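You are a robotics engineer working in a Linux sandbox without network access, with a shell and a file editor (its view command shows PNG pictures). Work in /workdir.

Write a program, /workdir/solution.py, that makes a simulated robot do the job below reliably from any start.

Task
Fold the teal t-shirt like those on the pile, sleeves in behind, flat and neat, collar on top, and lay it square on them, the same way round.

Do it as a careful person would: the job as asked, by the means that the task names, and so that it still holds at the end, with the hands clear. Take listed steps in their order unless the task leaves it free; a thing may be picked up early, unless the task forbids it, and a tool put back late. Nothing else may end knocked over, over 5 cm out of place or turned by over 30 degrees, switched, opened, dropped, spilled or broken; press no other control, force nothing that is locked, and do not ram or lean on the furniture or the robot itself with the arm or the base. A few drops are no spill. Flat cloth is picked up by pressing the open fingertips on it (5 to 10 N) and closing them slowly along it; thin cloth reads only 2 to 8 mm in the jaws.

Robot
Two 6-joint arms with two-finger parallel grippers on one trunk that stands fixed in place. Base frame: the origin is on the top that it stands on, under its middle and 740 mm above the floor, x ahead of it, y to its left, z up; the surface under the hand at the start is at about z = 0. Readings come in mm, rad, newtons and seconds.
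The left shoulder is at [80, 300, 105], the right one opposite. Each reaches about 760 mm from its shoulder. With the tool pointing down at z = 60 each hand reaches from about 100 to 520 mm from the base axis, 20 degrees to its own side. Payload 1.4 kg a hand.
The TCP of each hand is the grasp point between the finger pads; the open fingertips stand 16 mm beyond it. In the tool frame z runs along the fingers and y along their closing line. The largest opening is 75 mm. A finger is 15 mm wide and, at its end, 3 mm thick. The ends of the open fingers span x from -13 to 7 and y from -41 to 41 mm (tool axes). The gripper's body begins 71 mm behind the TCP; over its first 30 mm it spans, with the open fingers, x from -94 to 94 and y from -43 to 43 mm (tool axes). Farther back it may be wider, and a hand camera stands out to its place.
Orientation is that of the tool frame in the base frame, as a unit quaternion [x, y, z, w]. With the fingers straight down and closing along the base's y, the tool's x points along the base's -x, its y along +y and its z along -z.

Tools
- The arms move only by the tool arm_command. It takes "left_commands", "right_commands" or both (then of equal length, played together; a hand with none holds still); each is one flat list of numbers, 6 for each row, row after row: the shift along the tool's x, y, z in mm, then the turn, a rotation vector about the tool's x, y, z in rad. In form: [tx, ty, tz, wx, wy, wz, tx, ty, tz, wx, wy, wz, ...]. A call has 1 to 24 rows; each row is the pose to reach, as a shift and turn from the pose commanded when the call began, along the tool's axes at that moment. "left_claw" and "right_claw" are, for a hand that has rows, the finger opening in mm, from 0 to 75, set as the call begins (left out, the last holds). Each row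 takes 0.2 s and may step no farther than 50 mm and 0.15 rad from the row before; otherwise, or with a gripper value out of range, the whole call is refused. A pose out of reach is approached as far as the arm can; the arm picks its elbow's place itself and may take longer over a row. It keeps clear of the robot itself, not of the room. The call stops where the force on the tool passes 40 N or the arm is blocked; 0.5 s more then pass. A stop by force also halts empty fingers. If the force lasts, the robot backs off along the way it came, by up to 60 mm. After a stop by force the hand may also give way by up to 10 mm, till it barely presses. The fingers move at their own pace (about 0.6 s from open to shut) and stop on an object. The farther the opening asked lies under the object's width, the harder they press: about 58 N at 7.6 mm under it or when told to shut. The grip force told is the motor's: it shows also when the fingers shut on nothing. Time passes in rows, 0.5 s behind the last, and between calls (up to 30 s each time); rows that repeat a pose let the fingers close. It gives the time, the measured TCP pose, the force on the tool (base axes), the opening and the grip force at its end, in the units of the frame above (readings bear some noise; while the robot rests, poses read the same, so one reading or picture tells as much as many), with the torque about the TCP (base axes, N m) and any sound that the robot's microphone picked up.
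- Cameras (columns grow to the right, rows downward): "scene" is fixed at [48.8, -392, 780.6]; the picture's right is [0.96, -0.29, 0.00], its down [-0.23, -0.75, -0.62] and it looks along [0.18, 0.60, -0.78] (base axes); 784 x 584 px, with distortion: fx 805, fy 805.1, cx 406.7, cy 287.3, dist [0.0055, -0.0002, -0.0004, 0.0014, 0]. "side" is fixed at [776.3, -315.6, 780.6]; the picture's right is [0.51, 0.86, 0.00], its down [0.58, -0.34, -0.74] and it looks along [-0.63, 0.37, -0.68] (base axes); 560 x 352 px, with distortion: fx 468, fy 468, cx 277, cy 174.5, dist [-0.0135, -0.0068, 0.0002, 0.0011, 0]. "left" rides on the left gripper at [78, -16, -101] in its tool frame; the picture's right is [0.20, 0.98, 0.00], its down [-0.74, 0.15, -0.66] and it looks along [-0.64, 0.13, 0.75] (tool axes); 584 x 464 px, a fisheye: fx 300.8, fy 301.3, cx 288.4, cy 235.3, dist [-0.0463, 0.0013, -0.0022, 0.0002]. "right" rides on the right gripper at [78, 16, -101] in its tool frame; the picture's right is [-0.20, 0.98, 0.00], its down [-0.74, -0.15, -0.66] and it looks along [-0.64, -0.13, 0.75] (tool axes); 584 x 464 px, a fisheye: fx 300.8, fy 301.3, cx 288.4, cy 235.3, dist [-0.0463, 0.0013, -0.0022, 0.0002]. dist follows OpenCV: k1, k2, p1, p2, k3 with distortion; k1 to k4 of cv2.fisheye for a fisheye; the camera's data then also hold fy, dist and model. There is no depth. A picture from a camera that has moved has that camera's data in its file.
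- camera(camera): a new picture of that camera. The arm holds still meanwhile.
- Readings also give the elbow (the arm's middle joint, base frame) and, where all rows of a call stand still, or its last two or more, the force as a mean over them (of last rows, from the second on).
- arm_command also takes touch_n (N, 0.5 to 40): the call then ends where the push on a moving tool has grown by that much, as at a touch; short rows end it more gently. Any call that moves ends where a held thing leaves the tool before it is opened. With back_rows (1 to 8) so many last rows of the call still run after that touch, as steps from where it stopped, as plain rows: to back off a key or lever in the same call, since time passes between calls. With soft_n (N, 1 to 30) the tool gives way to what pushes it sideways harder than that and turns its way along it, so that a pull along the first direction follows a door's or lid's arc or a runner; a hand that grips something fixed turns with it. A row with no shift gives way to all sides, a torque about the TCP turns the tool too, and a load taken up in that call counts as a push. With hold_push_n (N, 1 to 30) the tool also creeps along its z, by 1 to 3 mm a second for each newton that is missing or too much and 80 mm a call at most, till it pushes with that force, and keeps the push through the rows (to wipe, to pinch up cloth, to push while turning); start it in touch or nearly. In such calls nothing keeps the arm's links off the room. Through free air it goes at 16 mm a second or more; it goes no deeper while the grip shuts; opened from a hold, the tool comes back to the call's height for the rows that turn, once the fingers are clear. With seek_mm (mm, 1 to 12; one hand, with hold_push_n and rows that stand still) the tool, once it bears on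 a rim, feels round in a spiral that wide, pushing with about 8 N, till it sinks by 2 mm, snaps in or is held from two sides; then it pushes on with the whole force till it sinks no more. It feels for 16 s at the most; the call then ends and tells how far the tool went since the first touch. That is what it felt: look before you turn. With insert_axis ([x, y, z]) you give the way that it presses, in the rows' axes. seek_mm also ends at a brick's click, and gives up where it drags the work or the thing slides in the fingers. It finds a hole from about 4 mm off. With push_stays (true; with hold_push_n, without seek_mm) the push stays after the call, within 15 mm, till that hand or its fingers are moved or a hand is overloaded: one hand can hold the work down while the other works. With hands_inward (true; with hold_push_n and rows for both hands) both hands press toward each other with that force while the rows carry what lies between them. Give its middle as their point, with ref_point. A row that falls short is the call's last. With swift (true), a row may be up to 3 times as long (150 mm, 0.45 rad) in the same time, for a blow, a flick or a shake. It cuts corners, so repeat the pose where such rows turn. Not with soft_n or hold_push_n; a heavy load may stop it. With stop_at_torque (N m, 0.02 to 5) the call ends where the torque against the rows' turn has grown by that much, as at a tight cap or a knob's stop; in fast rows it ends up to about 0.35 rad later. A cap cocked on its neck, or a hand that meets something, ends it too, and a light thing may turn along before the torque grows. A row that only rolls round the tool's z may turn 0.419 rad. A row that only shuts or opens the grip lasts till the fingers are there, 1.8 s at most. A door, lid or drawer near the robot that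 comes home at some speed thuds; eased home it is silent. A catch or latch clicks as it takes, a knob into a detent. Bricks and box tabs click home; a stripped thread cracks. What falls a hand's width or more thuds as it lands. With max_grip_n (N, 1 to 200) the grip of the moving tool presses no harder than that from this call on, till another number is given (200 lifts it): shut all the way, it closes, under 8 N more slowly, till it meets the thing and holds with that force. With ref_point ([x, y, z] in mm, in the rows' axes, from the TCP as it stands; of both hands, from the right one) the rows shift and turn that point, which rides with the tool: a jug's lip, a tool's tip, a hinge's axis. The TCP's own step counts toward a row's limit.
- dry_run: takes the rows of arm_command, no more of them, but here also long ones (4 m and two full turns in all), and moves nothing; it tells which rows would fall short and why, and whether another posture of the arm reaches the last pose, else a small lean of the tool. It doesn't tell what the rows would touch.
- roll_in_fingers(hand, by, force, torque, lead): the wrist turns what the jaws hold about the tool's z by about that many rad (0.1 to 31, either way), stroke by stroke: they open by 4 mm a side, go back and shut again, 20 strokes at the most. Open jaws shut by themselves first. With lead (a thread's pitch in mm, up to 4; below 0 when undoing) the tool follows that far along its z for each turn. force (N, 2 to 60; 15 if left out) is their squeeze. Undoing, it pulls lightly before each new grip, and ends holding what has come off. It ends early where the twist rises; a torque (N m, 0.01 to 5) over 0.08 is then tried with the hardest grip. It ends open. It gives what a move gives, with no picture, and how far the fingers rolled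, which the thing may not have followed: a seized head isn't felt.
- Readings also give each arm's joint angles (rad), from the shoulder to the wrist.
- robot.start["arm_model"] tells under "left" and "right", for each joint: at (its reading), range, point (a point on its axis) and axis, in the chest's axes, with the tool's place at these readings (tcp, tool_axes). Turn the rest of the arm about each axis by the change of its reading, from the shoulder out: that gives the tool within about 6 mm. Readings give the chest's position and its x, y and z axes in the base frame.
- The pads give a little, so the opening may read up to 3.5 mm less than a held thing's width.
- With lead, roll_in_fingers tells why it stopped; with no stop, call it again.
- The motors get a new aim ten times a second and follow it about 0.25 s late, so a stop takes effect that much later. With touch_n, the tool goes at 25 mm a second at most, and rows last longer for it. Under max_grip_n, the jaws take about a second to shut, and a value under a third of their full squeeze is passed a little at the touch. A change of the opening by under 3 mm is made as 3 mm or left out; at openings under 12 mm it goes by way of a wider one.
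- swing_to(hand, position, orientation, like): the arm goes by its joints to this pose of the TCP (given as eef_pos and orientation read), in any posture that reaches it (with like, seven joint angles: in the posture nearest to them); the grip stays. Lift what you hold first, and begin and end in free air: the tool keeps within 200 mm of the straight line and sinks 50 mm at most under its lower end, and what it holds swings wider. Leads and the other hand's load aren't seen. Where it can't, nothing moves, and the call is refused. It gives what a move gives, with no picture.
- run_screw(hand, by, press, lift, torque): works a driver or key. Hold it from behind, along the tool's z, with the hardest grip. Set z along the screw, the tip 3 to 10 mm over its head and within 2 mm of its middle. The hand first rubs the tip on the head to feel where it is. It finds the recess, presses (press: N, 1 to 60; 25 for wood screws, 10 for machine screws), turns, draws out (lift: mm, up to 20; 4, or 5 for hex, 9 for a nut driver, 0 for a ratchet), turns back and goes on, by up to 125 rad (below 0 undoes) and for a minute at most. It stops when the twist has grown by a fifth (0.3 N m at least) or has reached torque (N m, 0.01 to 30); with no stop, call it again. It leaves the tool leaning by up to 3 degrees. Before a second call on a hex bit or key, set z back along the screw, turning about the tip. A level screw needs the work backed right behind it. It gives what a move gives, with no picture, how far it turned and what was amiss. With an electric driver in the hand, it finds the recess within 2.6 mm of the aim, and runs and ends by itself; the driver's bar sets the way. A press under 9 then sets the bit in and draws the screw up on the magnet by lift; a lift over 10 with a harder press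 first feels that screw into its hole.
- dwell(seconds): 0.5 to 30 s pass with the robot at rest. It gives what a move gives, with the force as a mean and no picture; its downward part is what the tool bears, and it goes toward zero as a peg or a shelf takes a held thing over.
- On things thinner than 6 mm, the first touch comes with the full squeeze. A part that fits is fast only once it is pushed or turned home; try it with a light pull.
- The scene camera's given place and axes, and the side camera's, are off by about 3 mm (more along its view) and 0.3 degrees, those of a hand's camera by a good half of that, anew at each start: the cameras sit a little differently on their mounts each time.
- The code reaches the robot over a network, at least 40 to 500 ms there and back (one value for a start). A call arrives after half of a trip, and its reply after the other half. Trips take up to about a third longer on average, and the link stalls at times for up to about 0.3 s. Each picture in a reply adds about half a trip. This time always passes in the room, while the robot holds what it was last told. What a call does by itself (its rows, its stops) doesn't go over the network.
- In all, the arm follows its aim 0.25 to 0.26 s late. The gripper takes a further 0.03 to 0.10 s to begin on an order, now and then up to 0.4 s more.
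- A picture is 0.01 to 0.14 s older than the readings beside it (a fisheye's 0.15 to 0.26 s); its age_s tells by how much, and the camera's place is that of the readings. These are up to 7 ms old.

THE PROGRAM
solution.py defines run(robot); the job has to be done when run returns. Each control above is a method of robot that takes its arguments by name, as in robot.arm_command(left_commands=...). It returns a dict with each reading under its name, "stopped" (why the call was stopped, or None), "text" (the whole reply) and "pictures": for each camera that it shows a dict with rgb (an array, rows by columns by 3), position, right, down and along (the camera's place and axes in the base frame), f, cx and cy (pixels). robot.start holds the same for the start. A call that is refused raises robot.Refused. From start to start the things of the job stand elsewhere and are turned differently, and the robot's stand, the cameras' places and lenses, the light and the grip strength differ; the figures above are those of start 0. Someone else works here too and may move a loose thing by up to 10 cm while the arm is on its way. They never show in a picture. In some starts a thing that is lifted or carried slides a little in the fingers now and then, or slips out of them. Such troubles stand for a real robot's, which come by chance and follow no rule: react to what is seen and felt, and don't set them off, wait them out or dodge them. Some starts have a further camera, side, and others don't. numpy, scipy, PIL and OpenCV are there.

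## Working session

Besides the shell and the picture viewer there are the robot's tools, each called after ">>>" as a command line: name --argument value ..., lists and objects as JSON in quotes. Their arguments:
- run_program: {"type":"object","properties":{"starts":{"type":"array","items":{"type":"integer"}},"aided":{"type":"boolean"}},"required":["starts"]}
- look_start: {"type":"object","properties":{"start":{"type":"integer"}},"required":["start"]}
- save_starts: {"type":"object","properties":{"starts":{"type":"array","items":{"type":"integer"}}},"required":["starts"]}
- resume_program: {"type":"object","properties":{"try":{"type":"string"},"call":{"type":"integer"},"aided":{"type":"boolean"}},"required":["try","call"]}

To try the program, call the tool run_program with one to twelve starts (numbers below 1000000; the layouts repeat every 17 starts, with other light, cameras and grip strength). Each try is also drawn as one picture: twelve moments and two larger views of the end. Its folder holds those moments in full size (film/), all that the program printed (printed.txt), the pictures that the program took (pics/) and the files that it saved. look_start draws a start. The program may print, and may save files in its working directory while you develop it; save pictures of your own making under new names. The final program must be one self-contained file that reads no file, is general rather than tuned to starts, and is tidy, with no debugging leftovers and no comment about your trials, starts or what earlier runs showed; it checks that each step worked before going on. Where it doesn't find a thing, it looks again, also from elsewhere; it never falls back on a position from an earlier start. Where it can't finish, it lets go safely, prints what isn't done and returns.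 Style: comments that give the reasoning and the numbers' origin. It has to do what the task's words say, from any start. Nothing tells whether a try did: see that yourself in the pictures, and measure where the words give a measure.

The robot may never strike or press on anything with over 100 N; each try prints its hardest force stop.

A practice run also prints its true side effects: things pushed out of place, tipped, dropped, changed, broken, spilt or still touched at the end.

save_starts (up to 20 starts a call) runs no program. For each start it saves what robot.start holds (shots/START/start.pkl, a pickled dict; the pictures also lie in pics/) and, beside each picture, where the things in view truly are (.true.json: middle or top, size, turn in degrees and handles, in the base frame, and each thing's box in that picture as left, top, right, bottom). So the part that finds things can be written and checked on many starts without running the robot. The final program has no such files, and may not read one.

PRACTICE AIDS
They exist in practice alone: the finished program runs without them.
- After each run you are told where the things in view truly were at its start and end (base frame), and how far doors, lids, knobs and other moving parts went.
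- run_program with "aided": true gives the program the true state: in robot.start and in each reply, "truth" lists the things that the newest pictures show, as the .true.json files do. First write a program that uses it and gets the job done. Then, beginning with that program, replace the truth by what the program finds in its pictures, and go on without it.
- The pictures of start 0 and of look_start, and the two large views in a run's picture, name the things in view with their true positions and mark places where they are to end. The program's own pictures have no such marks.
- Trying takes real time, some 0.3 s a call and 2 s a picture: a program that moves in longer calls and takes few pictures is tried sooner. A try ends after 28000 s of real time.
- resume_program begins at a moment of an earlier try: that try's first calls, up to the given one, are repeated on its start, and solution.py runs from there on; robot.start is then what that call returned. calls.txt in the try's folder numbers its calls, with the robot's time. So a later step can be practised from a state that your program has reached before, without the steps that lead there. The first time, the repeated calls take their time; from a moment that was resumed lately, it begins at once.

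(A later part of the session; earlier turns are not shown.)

View /workdir/dev/v.png

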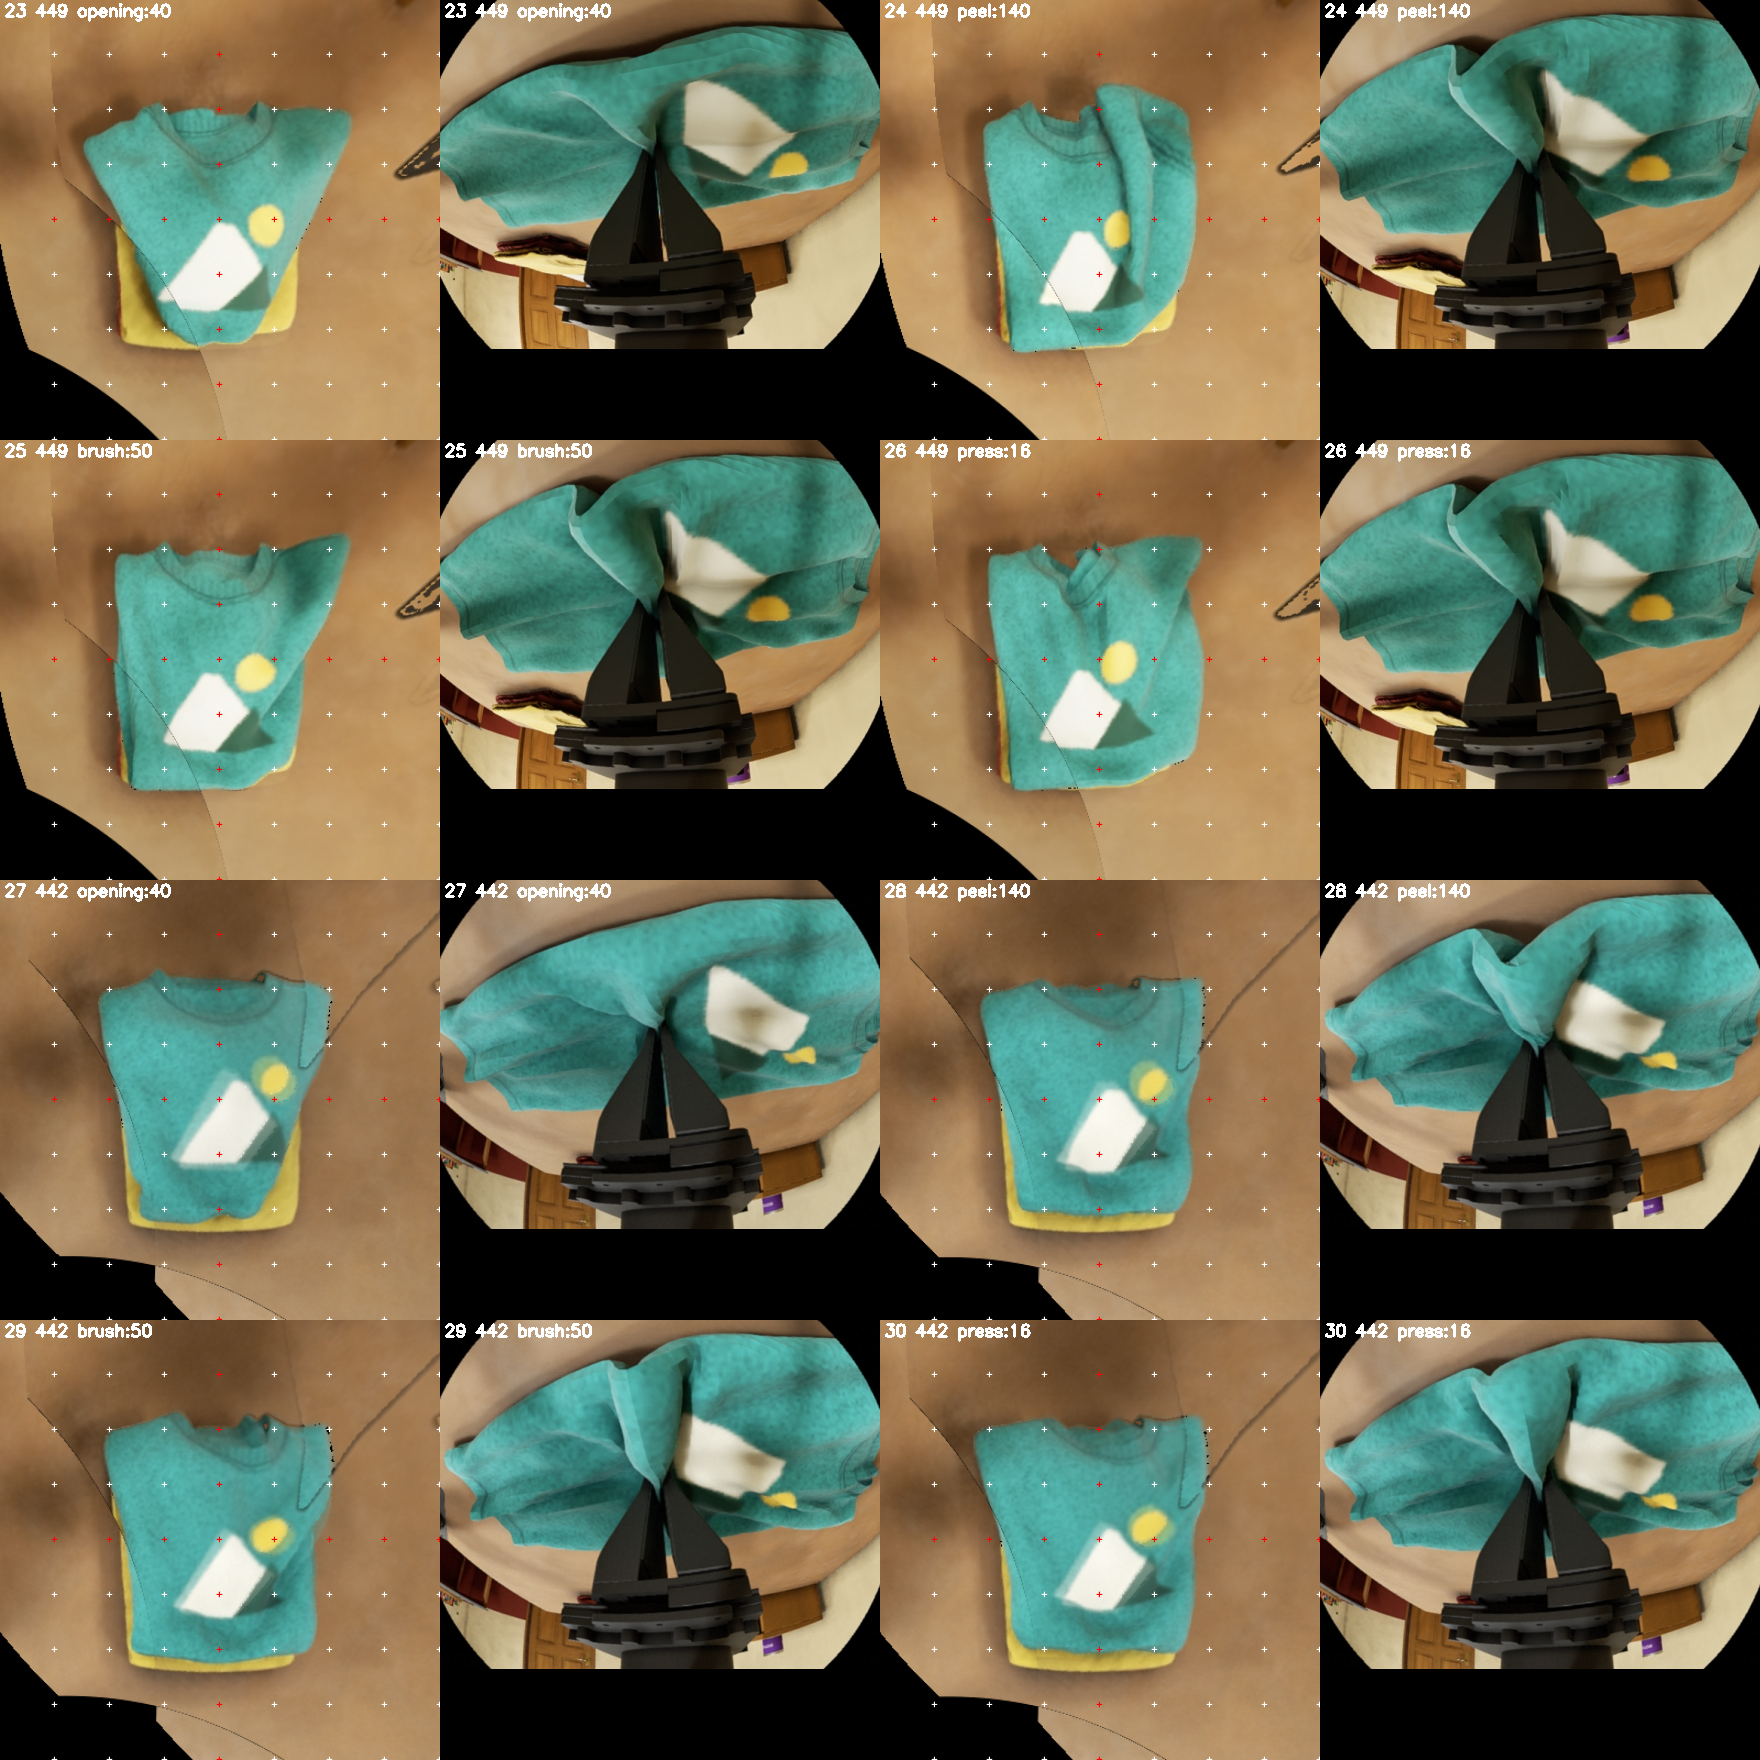

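```bash
cd /workdir/dev; ls; wc -l p*.py e18.py e20.py; cat p1_base.py
```

```text
base0.py
cal.pkl
cal.py
cal2.py
cam.py
e1.py
e10.py
e11.py
e12.py
e13.py
e14.py
e15.py
e16.py
e17.py
e18.py
e19.py
e2.py
e20.py
e3.py
e4.py
e5.py
e6.py
e7.py
e8.py
e9.py
err7.pkl
fb.pkl
fit2.py
fit3.py
fitballs.py
kin.py
lay.py
mk.sh
mock.py
ms.py
off.py
old_p1.txt
p1_base.py
p2_see.py
p3_cloth.py
p8_dev.py
ps.py
queue.json
rmock.py
rs.py
sheet.py
sheet_right.png
sheet_scene.png
sheet_side.png
sum.sh
t1.py
t10.py
t11.py
t12.py
t13.py
t14.py
t2.py
t3.py
t4.py
t5.py
t6.py
t7.py
t8.py
t9.py
tpl.py
v.png
v1.png
v2.png
  350 p1_base.py
  214 p2_see.py
  116 p3_cloth.py
   28 p8_dev.py
    8 ps.py
  149 e18.py
  182 e20.py
 1047 total
import cv2
import numpy as np
from scipy.spatial import cKDTree
from scipy.spatial.transform import Rotation

HANDS = ("left", "right")
UP = np.array([0.0, 0.0, 1.0])
TIP = 16.0          # the fingertips stand this far beyond the TCP (robot's data)
rad = np.radians


class GiveUp(Exception):
    """A step failed and can't be put right."""


# ---------------------------------------------------------------- geometry
# A pose is (point between the fingertips, tool axes as columns), in mm in the base frame.
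# Most functions also take arrays of vectors or poses.

def rot(w):
    w = np.asarray(w, float)
    return Rotation.from_rotvec(w.reshape(-1, 3)).as_matrix().reshape(w.shape + (3,))


def rotvec(R):
    return Rotation.from_matrix(R.reshape(-1, 3, 3)).as_rotvec().reshape(R.shape[:-1])


def length(v):
    return np.linalg.norm(v, axis=-1)


def unit(v):
    return np.asarray(v, float) / length(v)[..., None]


def heading(yaw):
    return np.stack([np.cos(yaw), np.sin(yaw), np.zeros_like(yaw, float)], -1)


def bearing(v):
    return np.arctan2(v[..., 1], v[..., 0])


def wrap(a):
    return (a + np.pi) % (2 * np.pi) - np.pi


def tool(yaw, pitch=0.0, roll=0.0):
    """Fingers down with the hand's camera looking along yaw and the jaws closing across it;
    pitch swings the tips forward, roll swings them to the left."""
    return rot([0, 0, yaw]) @ rot([roll, 0, 0]) @ rot([0, -pitch, 0]) @ np.diag([-1.0, 1.0, -1.0])


def between(a, b, t):
    return a[0] + (b[0] - a[0]) * t, a[1] @ rot(t * rotvec(a[1].T @ b[1]))


def raised(pose, z):
    return pose[0] + z * UP, pose[1]


class Frame:
    """A place and heading on the table: u runs towards the collar, v to the left of it."""

    def __init__(self, origin, yaw):
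        self.origin = np.array([origin[0], origin[1], 0.0])
        self.yaw = float(wrap(yaw))
        self.u, self.v = heading(self.yaw), heading(self.yaw + np.pi / 2)

    def at(self, u, v, z=0.0):
        return self.origin + u * self.u + v * self.v + z * UP

    def local(self, points):
        d = np.asarray(points, float)[..., :2] - self.origin[:2]
        return np.stack([d @ self.u[:2], d @ self.v[:2]], -1)

    def moved(self, u=0.0, v=0.0, turn=0.0, about=0.0):
        """This frame turned about its point (about, 0), then shifted along its present axes."""
        return Frame(self.at(about + u, v) - about * heading(self.yaw + turn), self.yaw + turn)

    def __repr__(self):
        return "(%.0f, %.0f, %.1f deg)" % (*self.origin[:2], np.degrees(self.yaw))


# ---------------------------------------------------------------- arms

class Arm:
    """One arm's kinematics, and how its true pose differs from the one that it reads."""

    # The error's parameters: six joint offsets (rad), the sag of joints 2 to 4 (rad per N m)
    # and a shift (mm). Means and spreads are those of a calibration against a known outline.
    ERROR_MEAN = np.array([0, -.02, .02, 0, 0, 0, .0023, -.003, .008, 0, 0, 0])
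    ERROR_SPREAD = np.array([.012, .02, .03, .05, .04, .05, .001, .003, .004, 10, 6, 5])
    STIFFNESS = np.array([80, 80, 80, 30, 10, 10]) * 1e3    # N mm per rad, from pressing on the top
    # The arm as balls: link (upper arm, forearm, two of the wrist, hand), place along and across
    # it, radius. Fitted to where dry_run says that the arms would meet, to about 15 mm.
    BALLS = np.array([[0, 77, -7, 46], [0, 174, 4, 36], [0, 257, 18, 52], [1, 50, 40, 52], [1, 128, 36, 29],
                      [1, 186, 36, 29], [1, 267, -4, 43], [2, 68, 82, 28], [3, -17, -16, 26], [3, 37, -4, 26],
                      [4, -3, -15, 12], [4, -3, -63, 20], [4, -65, -125, 26], [4, 15, -130, 18], [4, 85, -130, 18]])

    def __init__(self, name, start):
        model = start["arm_model"][name]
        self.name, self.side = name, 1 if name == "left" else -1
        self.used = [i for i, a in enumerate(model["axis"]) if length(a) > 0.5]
        chest = np.array(start["chest position"])
        self.q0 = np.array(model["at"])[self.used]
        self.limits = np.array(model["range"])[self.used]
        self.points = np.array(model["point"])[self.used] + chest
        self.axes = unit(np.array(model["axis"])[self.used])
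        self.R0 = Rotation.from_matrix(np.array(model["tool_axes"]).T).as_matrix()
        self.tip0 = np.array(model["tcp"]) + chest + TIP * self.R0[:, 2]
        self.base = self.points[0] * [1, 1, 0]
        # the axes of the last two joints meet in the wrist point, which stays in the arm's plane
        wrist = self.points[5] + self.axes[5] * ((self.points[4] - self.points[5]) @ self.axes[5])
        self.wrist = self.R0.T @ (wrist - self.tip0)
        self.links = length(np.diff([*self.points[1:4], wrist], axis=0))
        self.shoulder = complex(np.hypot(*(self.points[1] - self.base)[:2]), self.points[1][2])
        self.zero = 0.0
        self.zero = self.q0 - self.solve((self.tip0, self.R0))
        self.error = self.ERROR_MEAN.copy()
        self.park = self.base + [230, self.side * 20, 150], tool(self.side * 0.09, 0.25)     # out of the way
        self.read(start)
        self.aim = self.reading         # the commanded pose, as the motors count

    def read(self, reply):
        R = Rotation.from_quat(reply[self.name + "_orientation"]).as_matrix()
        self.reading = (np.array(reply[self.name + "_eef_pos"]) + TIP * R[:, 2], R)
        self.q = np.array(reply[self.name + "_joint angles"])[self.used]
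        self.gap = reply[self.name + "_finger_gap"]
        self.force = np.array(reply[self.name + "_force"])

    def forward(self, q):
        """Tip, tool axes, and each joint's point and axis at these angles."""
        R, t = np.tile(np.eye(3), q.shape[:-1] + (1, 1)), 0.0
        points, axes = [], []
        for i in range(6):
            points.append(R @ self.points[i] + t)
            axes.append(R @ self.axes[i])
            R = R @ rot(self.axes[i] * (q[..., i, None] - self.q0[i]))
            t = points[i] - R @ self.points[i]
        return R @ self.tip0 + t, R @ self.R0, np.stack(points, -2), np.stack(axes, -2)

    def solve(self, pose):
        """Joint angles for a pose, with the elbow up. Places in the arm's plane are complex
        numbers, reach + i height."""
        tip, R = pose
        wrist = tip + R @ self.wrist
        azimuth = bearing(wrist - self.base)
        out, normal = heading(azimuth), heading(azimuth + np.pi / 2)
        z = R[..., 2]
        hand = np.exp(1j * np.arctan2(z[..., 2], (z * out).sum(-1)))
        upper, fore, last = self.links
        joint = ((wrist - self.base) * out).sum(-1) + 1j * wrist[..., 2] - last * hand
        d = joint - self.shoulder
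        bend = np.arccos(np.clip((abs(d) ** 2 - upper ** 2 - fore ** 2) / (2 * upper * fore), -1, 1))
        rise = np.angle(d) + np.angle(upper + fore * np.exp(1j * bend))
        hinge = out * -hand.imag[..., None] + UP * hand.real[..., None]      # the fifth joint's axis
        q = np.stack([-azimuth, -rise, bend, rise - bend - np.angle(hand),
                      np.arcsin(np.clip((z * normal).sum(-1), -1, 1)),
                      np.arctan2(-(hinge * R[..., 1]).sum(-1), -(hinge * R[..., 0]).sum(-1))], -1)
        q[..., [0, 4, 5]] *= self.side      # the right arm is the left one's mirror image
        return q + self.zero

    def error_map(self, q):
        """The linear map from the error's parameters to the hand's (shift at the origin, turn)."""
        tip, _, points, axes = self.forward(q)
        p, a = np.moveaxis(points, -2, 0), np.moveaxis(axes, -2, 0)
        # rough masses (kg) of upper arm, forearm, wrist and gripper, for the joints' loads
        links = [((p[1] + p[2]) / 2, 1.4, 1), ((p[2] + p[3]) / 2, 1.0, 2), (p[4], 0.5, 3), ((p[5] + tip) / 2, 0.8, 5)]
        load = np.stack([sum(m * (np.cross(c - p[j], -9.8e-3 * UP) * a[j]).sum(-1) for c, m, on in links if on >= j)
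                         for j in (1, 2, 3)], -1)
        screws = np.concatenate([np.cross(points, axes), axes], -1).swapaxes(-1, -2)
        shift = np.broadcast_to(np.eye(6)[:, :3], screws.shape[:-1] + (3,))
        return np.concatenate([screws, screws[..., 1:4] * load[..., None, :], shift], -1)

    def corrected(self, pose, q, sign=1):
        """A read pose made true (sign 1), or a true one as the motors would read it (-1)."""
        e = sign * self.error_map(q) @ self.error
        return pose[0] + e[..., :3] + np.cross(e[..., 3:], pose[0]), rot(e[..., 3:]) @ pose[1]

    @property
    def pose(self):
        return self.corrected(self.reading, self.q)

    def for_motors(self, pose):
        return self.corrected(pose, self.solve(pose), -1)

    def reaches(self, pose):
        """Whether the true pose can be taken with every joint 5 degrees from its end, and the
        elbow bent by 35 degrees: nearer to straight, the arm follows its aim badly."""
        q = self.solve((pose[0] - self.error[9:], pose[1])) - self.error[:6]
        margin = rad(np.array([5, 5, 5, 5, 5, 5]))
        inside = (q > self.limits[:, 0] + margin) & (q < self.limits[:, 1] - margin)
        return inside.all(-1) & (q[..., 2] - self.zero[2] > rad(35))

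    def leaned(self, points, plain):
        """The tool axes for a way, each leaning away from the arm's foot as little as its reach
        needs; the leans; and whether all is in reach. Plain may hold several sets of axes."""
        leans = rad(np.arange(0, 61, 6))
        hinge = unit(np.cross(points - self.base, UP))
        tried = rot(hinge[:, None] * leans[:, None]) @ plain[..., None, :, :]
        good = self.reaches((points[:, None], tried))
        need = leans[good.argmax(-1)]
        way = np.r_[0, np.cumsum(length(np.diff(points, axis=0)))]
        lean = (need[..., None, :] - abs(way - way[:, None]) * rad(0.25)).max(-1)     # a degree in 4 mm at most
        return rot(hinge * lean[..., None]) @ plain, lean, good.any(-1).all(-1)

    def eased(self, pose):
        return pose[0], self.leaned(pose[0][None], pose[1][None])[0][0]

    def balls(self, aim):
        """The middles of the arm's balls at an aim: as the motors count, and as they truly lie."""
        q = self.solve(aim)
        tip, R, points, axes = self.forward(q)
        joints = [points[..., 1, :], points[..., 2, :], points[..., 3, :], tip + R @ self.wrist]
        links = [(a, unit(b - a), np.cross(unit(b - a), axes[..., 1, :])) for a, b in zip(joints, joints[1:])]
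        links += [(joints[3], R[..., 2], links[2][2]), (tip, R[..., 0], R[..., 2])]
        read = np.stack([links[k][0] + x * links[k][1] + y * links[k][2] for k, x, y, _ in self.BALLS], -2)
        e = (self.error_map(q) @ self.error)[..., None, :]
        off = e[..., :3] + np.cross(e[..., 3:], read)
        return np.stack([read, read + off * np.minimum(self.BALLS[:, :1] + 1, 3) / 3], -3)

    def free(self, balls):
        """The least gap from balls to the mast, which leans back by 0.3 above its foot, and from
        the hand's to the arm's own foot and upper arm."""
        x, y, z = np.moveaxis(balls, -1, 0)
        mast = np.hypot(x + 0.3 * np.maximum(z - 80, 0), y) - self.BALLS[:, 3] - 40
        own = [length(balls[..., -5:, :] - p) - self.BALLS[-5:, 3] - 65
               for p in (self.base + 45 * UP, self.points[1], balls[..., :1, :], balls[..., 1:2, :])]
        return np.concatenate([mast, *own], -1).min((-1, -2))

    def pressing(self, pose, newtons):
        """The aim that makes the soft joints press straight down while the hand is at that pose."""
        tip, R = self.for_motors(pose)
        _, _, points, axes = self.forward(self.solve((tip, R)))
        J = np.cross(axes, tip - points)
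        dq = J @ (-newtons * UP) / self.STIFFNESS
        return tip + dq @ J, rot(dq @ axes) @ R


def apart(a, b):
    """The least gap between both arms' balls."""
    radii = Arm.BALLS[:, 3]
    return (length(a[..., :, None, :] - b[..., None, :, :]) - radii[:, None] - radii).min((-1, -2, -3))


class Robot:
    """Moves the hands through true poses; keeps track of what the arms were told."""

    def __init__(self, robot):
        self.robot = robot
        self.arms = {h: Arm(h, robot.start) for h in HANDS}
        self.fixed = [c for c in robot.start["pictures"] if c not in HANDS]
        self.reply = robot.start

    def commands(self, aims):
        call = {}
        for h, rows in aims.items():
            tip, R = self.arms[h].aim
            call[h + "_commands"] = [float(x) for p, Q in rows
                                     for x in (*(R.T @ (p - TIP * Q[:, 2] - tip + TIP * R[:, 2])), *rotvec(R.T @ Q))]
        return call

    def play(self, aims, claws=None, **options):
        """Run rows of aims (as the motors count). True if all were run to their end."""
        for first in range(0, len(next(iter(aims.values()))), 24):
            part = {h: rows[first:first + 24] for h, rows in aims.items()}
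            jaws = {h + "_claw": float(claws[h]) for h in part if claws and h in claws and first == 0}
            self.reply = self.robot.arm_command(**self.commands(part), **jaws, **options)
            whole = not self.reply["stopped"] and "out of reach" not in self.reply["text"]
            for h, arm in self.arms.items():
                arm.read(self.reply)
                if h in part:
                    arm.aim = part[h][-1] if whole else arm.reading
            if not whole:
                note("cut short:", self.reply["stopped"], [l for l in self.reply["text"].split("\n") if "reach" in l])
                return False
        return True

    def rows(self, ways, step):
        """Straight rows through each hand's true waypoints, the hands keeping in step."""
        aims = {h: [self.arms[h].aim] + [self.arms[h].for_motors(pose) for pose in way] for h, way in ways.items()}
        rows = {h: [] for h in ways}
        for k in range(len(next(iter(ways.values())))):
            legs = {h: aims[h][k:k + 2] for h in ways}
            n = max(int(np.ceil(max(length(b[0] - a[0]) / step, length(rotvec(a[1].T @ b[1])) / 0.14, 1e-3)))
                    for a, b in legs.values())
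            for h, (a, b) in legs.items():
                rows[h] += [between(a, b, (i + 1) / n) for i in range(n)]
        return rows

    def move(self, ways, step=40.0, claws=None, rest=0, **options):
        rows = self.rows(ways, step)
        return self.play({h: r + r[-1:] * rest for h, r in rows.items()}, claws, **options)

    def hold(self, hands, rows=1, claws=None, **options):
        return self.play({h: [self.arms[h].aim] * rows for h in hands}, claws, **options)

    def sweep(self, legs):
        """Rows that take each hand by its joints from one aim to another: in reach throughout."""
        ends = {h: [self.arms[h].solve(aim) for aim in leg] for h, leg in legs.items()}
        ways = {h: self.arms[h].forward(np.linspace(*ends[h], 41))[:2] for h in legs}
        n = int(max(max(length(np.diff(tips - TIP * R[..., 2], axis=0)).max() / 47,
                        length(rotvec(R[1:] @ R[:-1].swapaxes(1, 2))).max() / 0.14)
                    for tips, R in ways.values()) * 40) + 1
        return {h: list(zip(*self.arms[h].forward(np.linspace(*ends[h], n + 1)[1:-1])[:2])) + [legs[h][1]]
                if n > 1 else [legs[h][1]] for h in legs}

    def room(self, rows):
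        """The least gap that rows leave between the arms, to the mast, and over cloth and pile."""
        balls = []
        for h, arm in self.arms.items():
            tips, turns = zip(*rows.get(h, [arm.aim]))
            balls.append(arm.balls((np.array(tips), np.array(turns))))
        low = min(min(p[2] for p, _ in way) - min(way[0][0][2], way[-1][0][2], 90) + 15 for way in rows.values())
        return min(apart(*balls).min(), low, *(arm.free(b).min() for arm, b in zip(self.arms.values(), balls)))

    def travel(self, goals, claws=None):
        """Take empty hands to true poses, straight or with one or both first drawing back."""
        now = {h: self.arms[h].aim for h in goals}
        aims = {h: self.arms[h].for_motors(pose) for h, pose in goals.items()}
        back = {h: self.arms[h].for_motors(self.arms[h].park) for h in goals}
        high = {h: self.arms[h].eased(raised(between(now[h], aims[h], 0.5), 70)) for h in goals}
        vias = [[], [high], *([{**now, h: back[h]}, {**aims, h: back[h]}] for h in goals), [back]]
        if not all(self.arms[h].reaches(high[h]) for h in goals):
            del vias[1]
        best = (-np.inf, None)
        for via in vias:
            stops = [now, *via, aims]
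            legs = [self.sweep({h: (a[h], b[h]) for h in goals}) for a, b in zip(stops, stops[1:])]
            rows = {h: [row for leg in legs for row in leg[h]] for h in goals}
            gap = self.room(rows)
            if gap > best[0]:
                best = (gap, rows)
            if gap > min(15, self.room({h: [aims[h]] for h in goals}) - 2, self.room({h: [now[h]] for h in goals}) - 2):
                break
        whole = self.play(best[1], claws)
        self.settle(goals)
        return whole

    def settle(self, hands):
        """In free air a lasting gap between aim and reading is sag or lost count: take it over."""
        for h in hands:
            arm = self.arms[h]
            arm.aim = between(arm.aim, arm.reading, 0.5)

    def look(self, camera):
        picture = self.robot.camera(camera=camera)["pictures"][camera]
        return View(picture, self.arms.get(camera))
```

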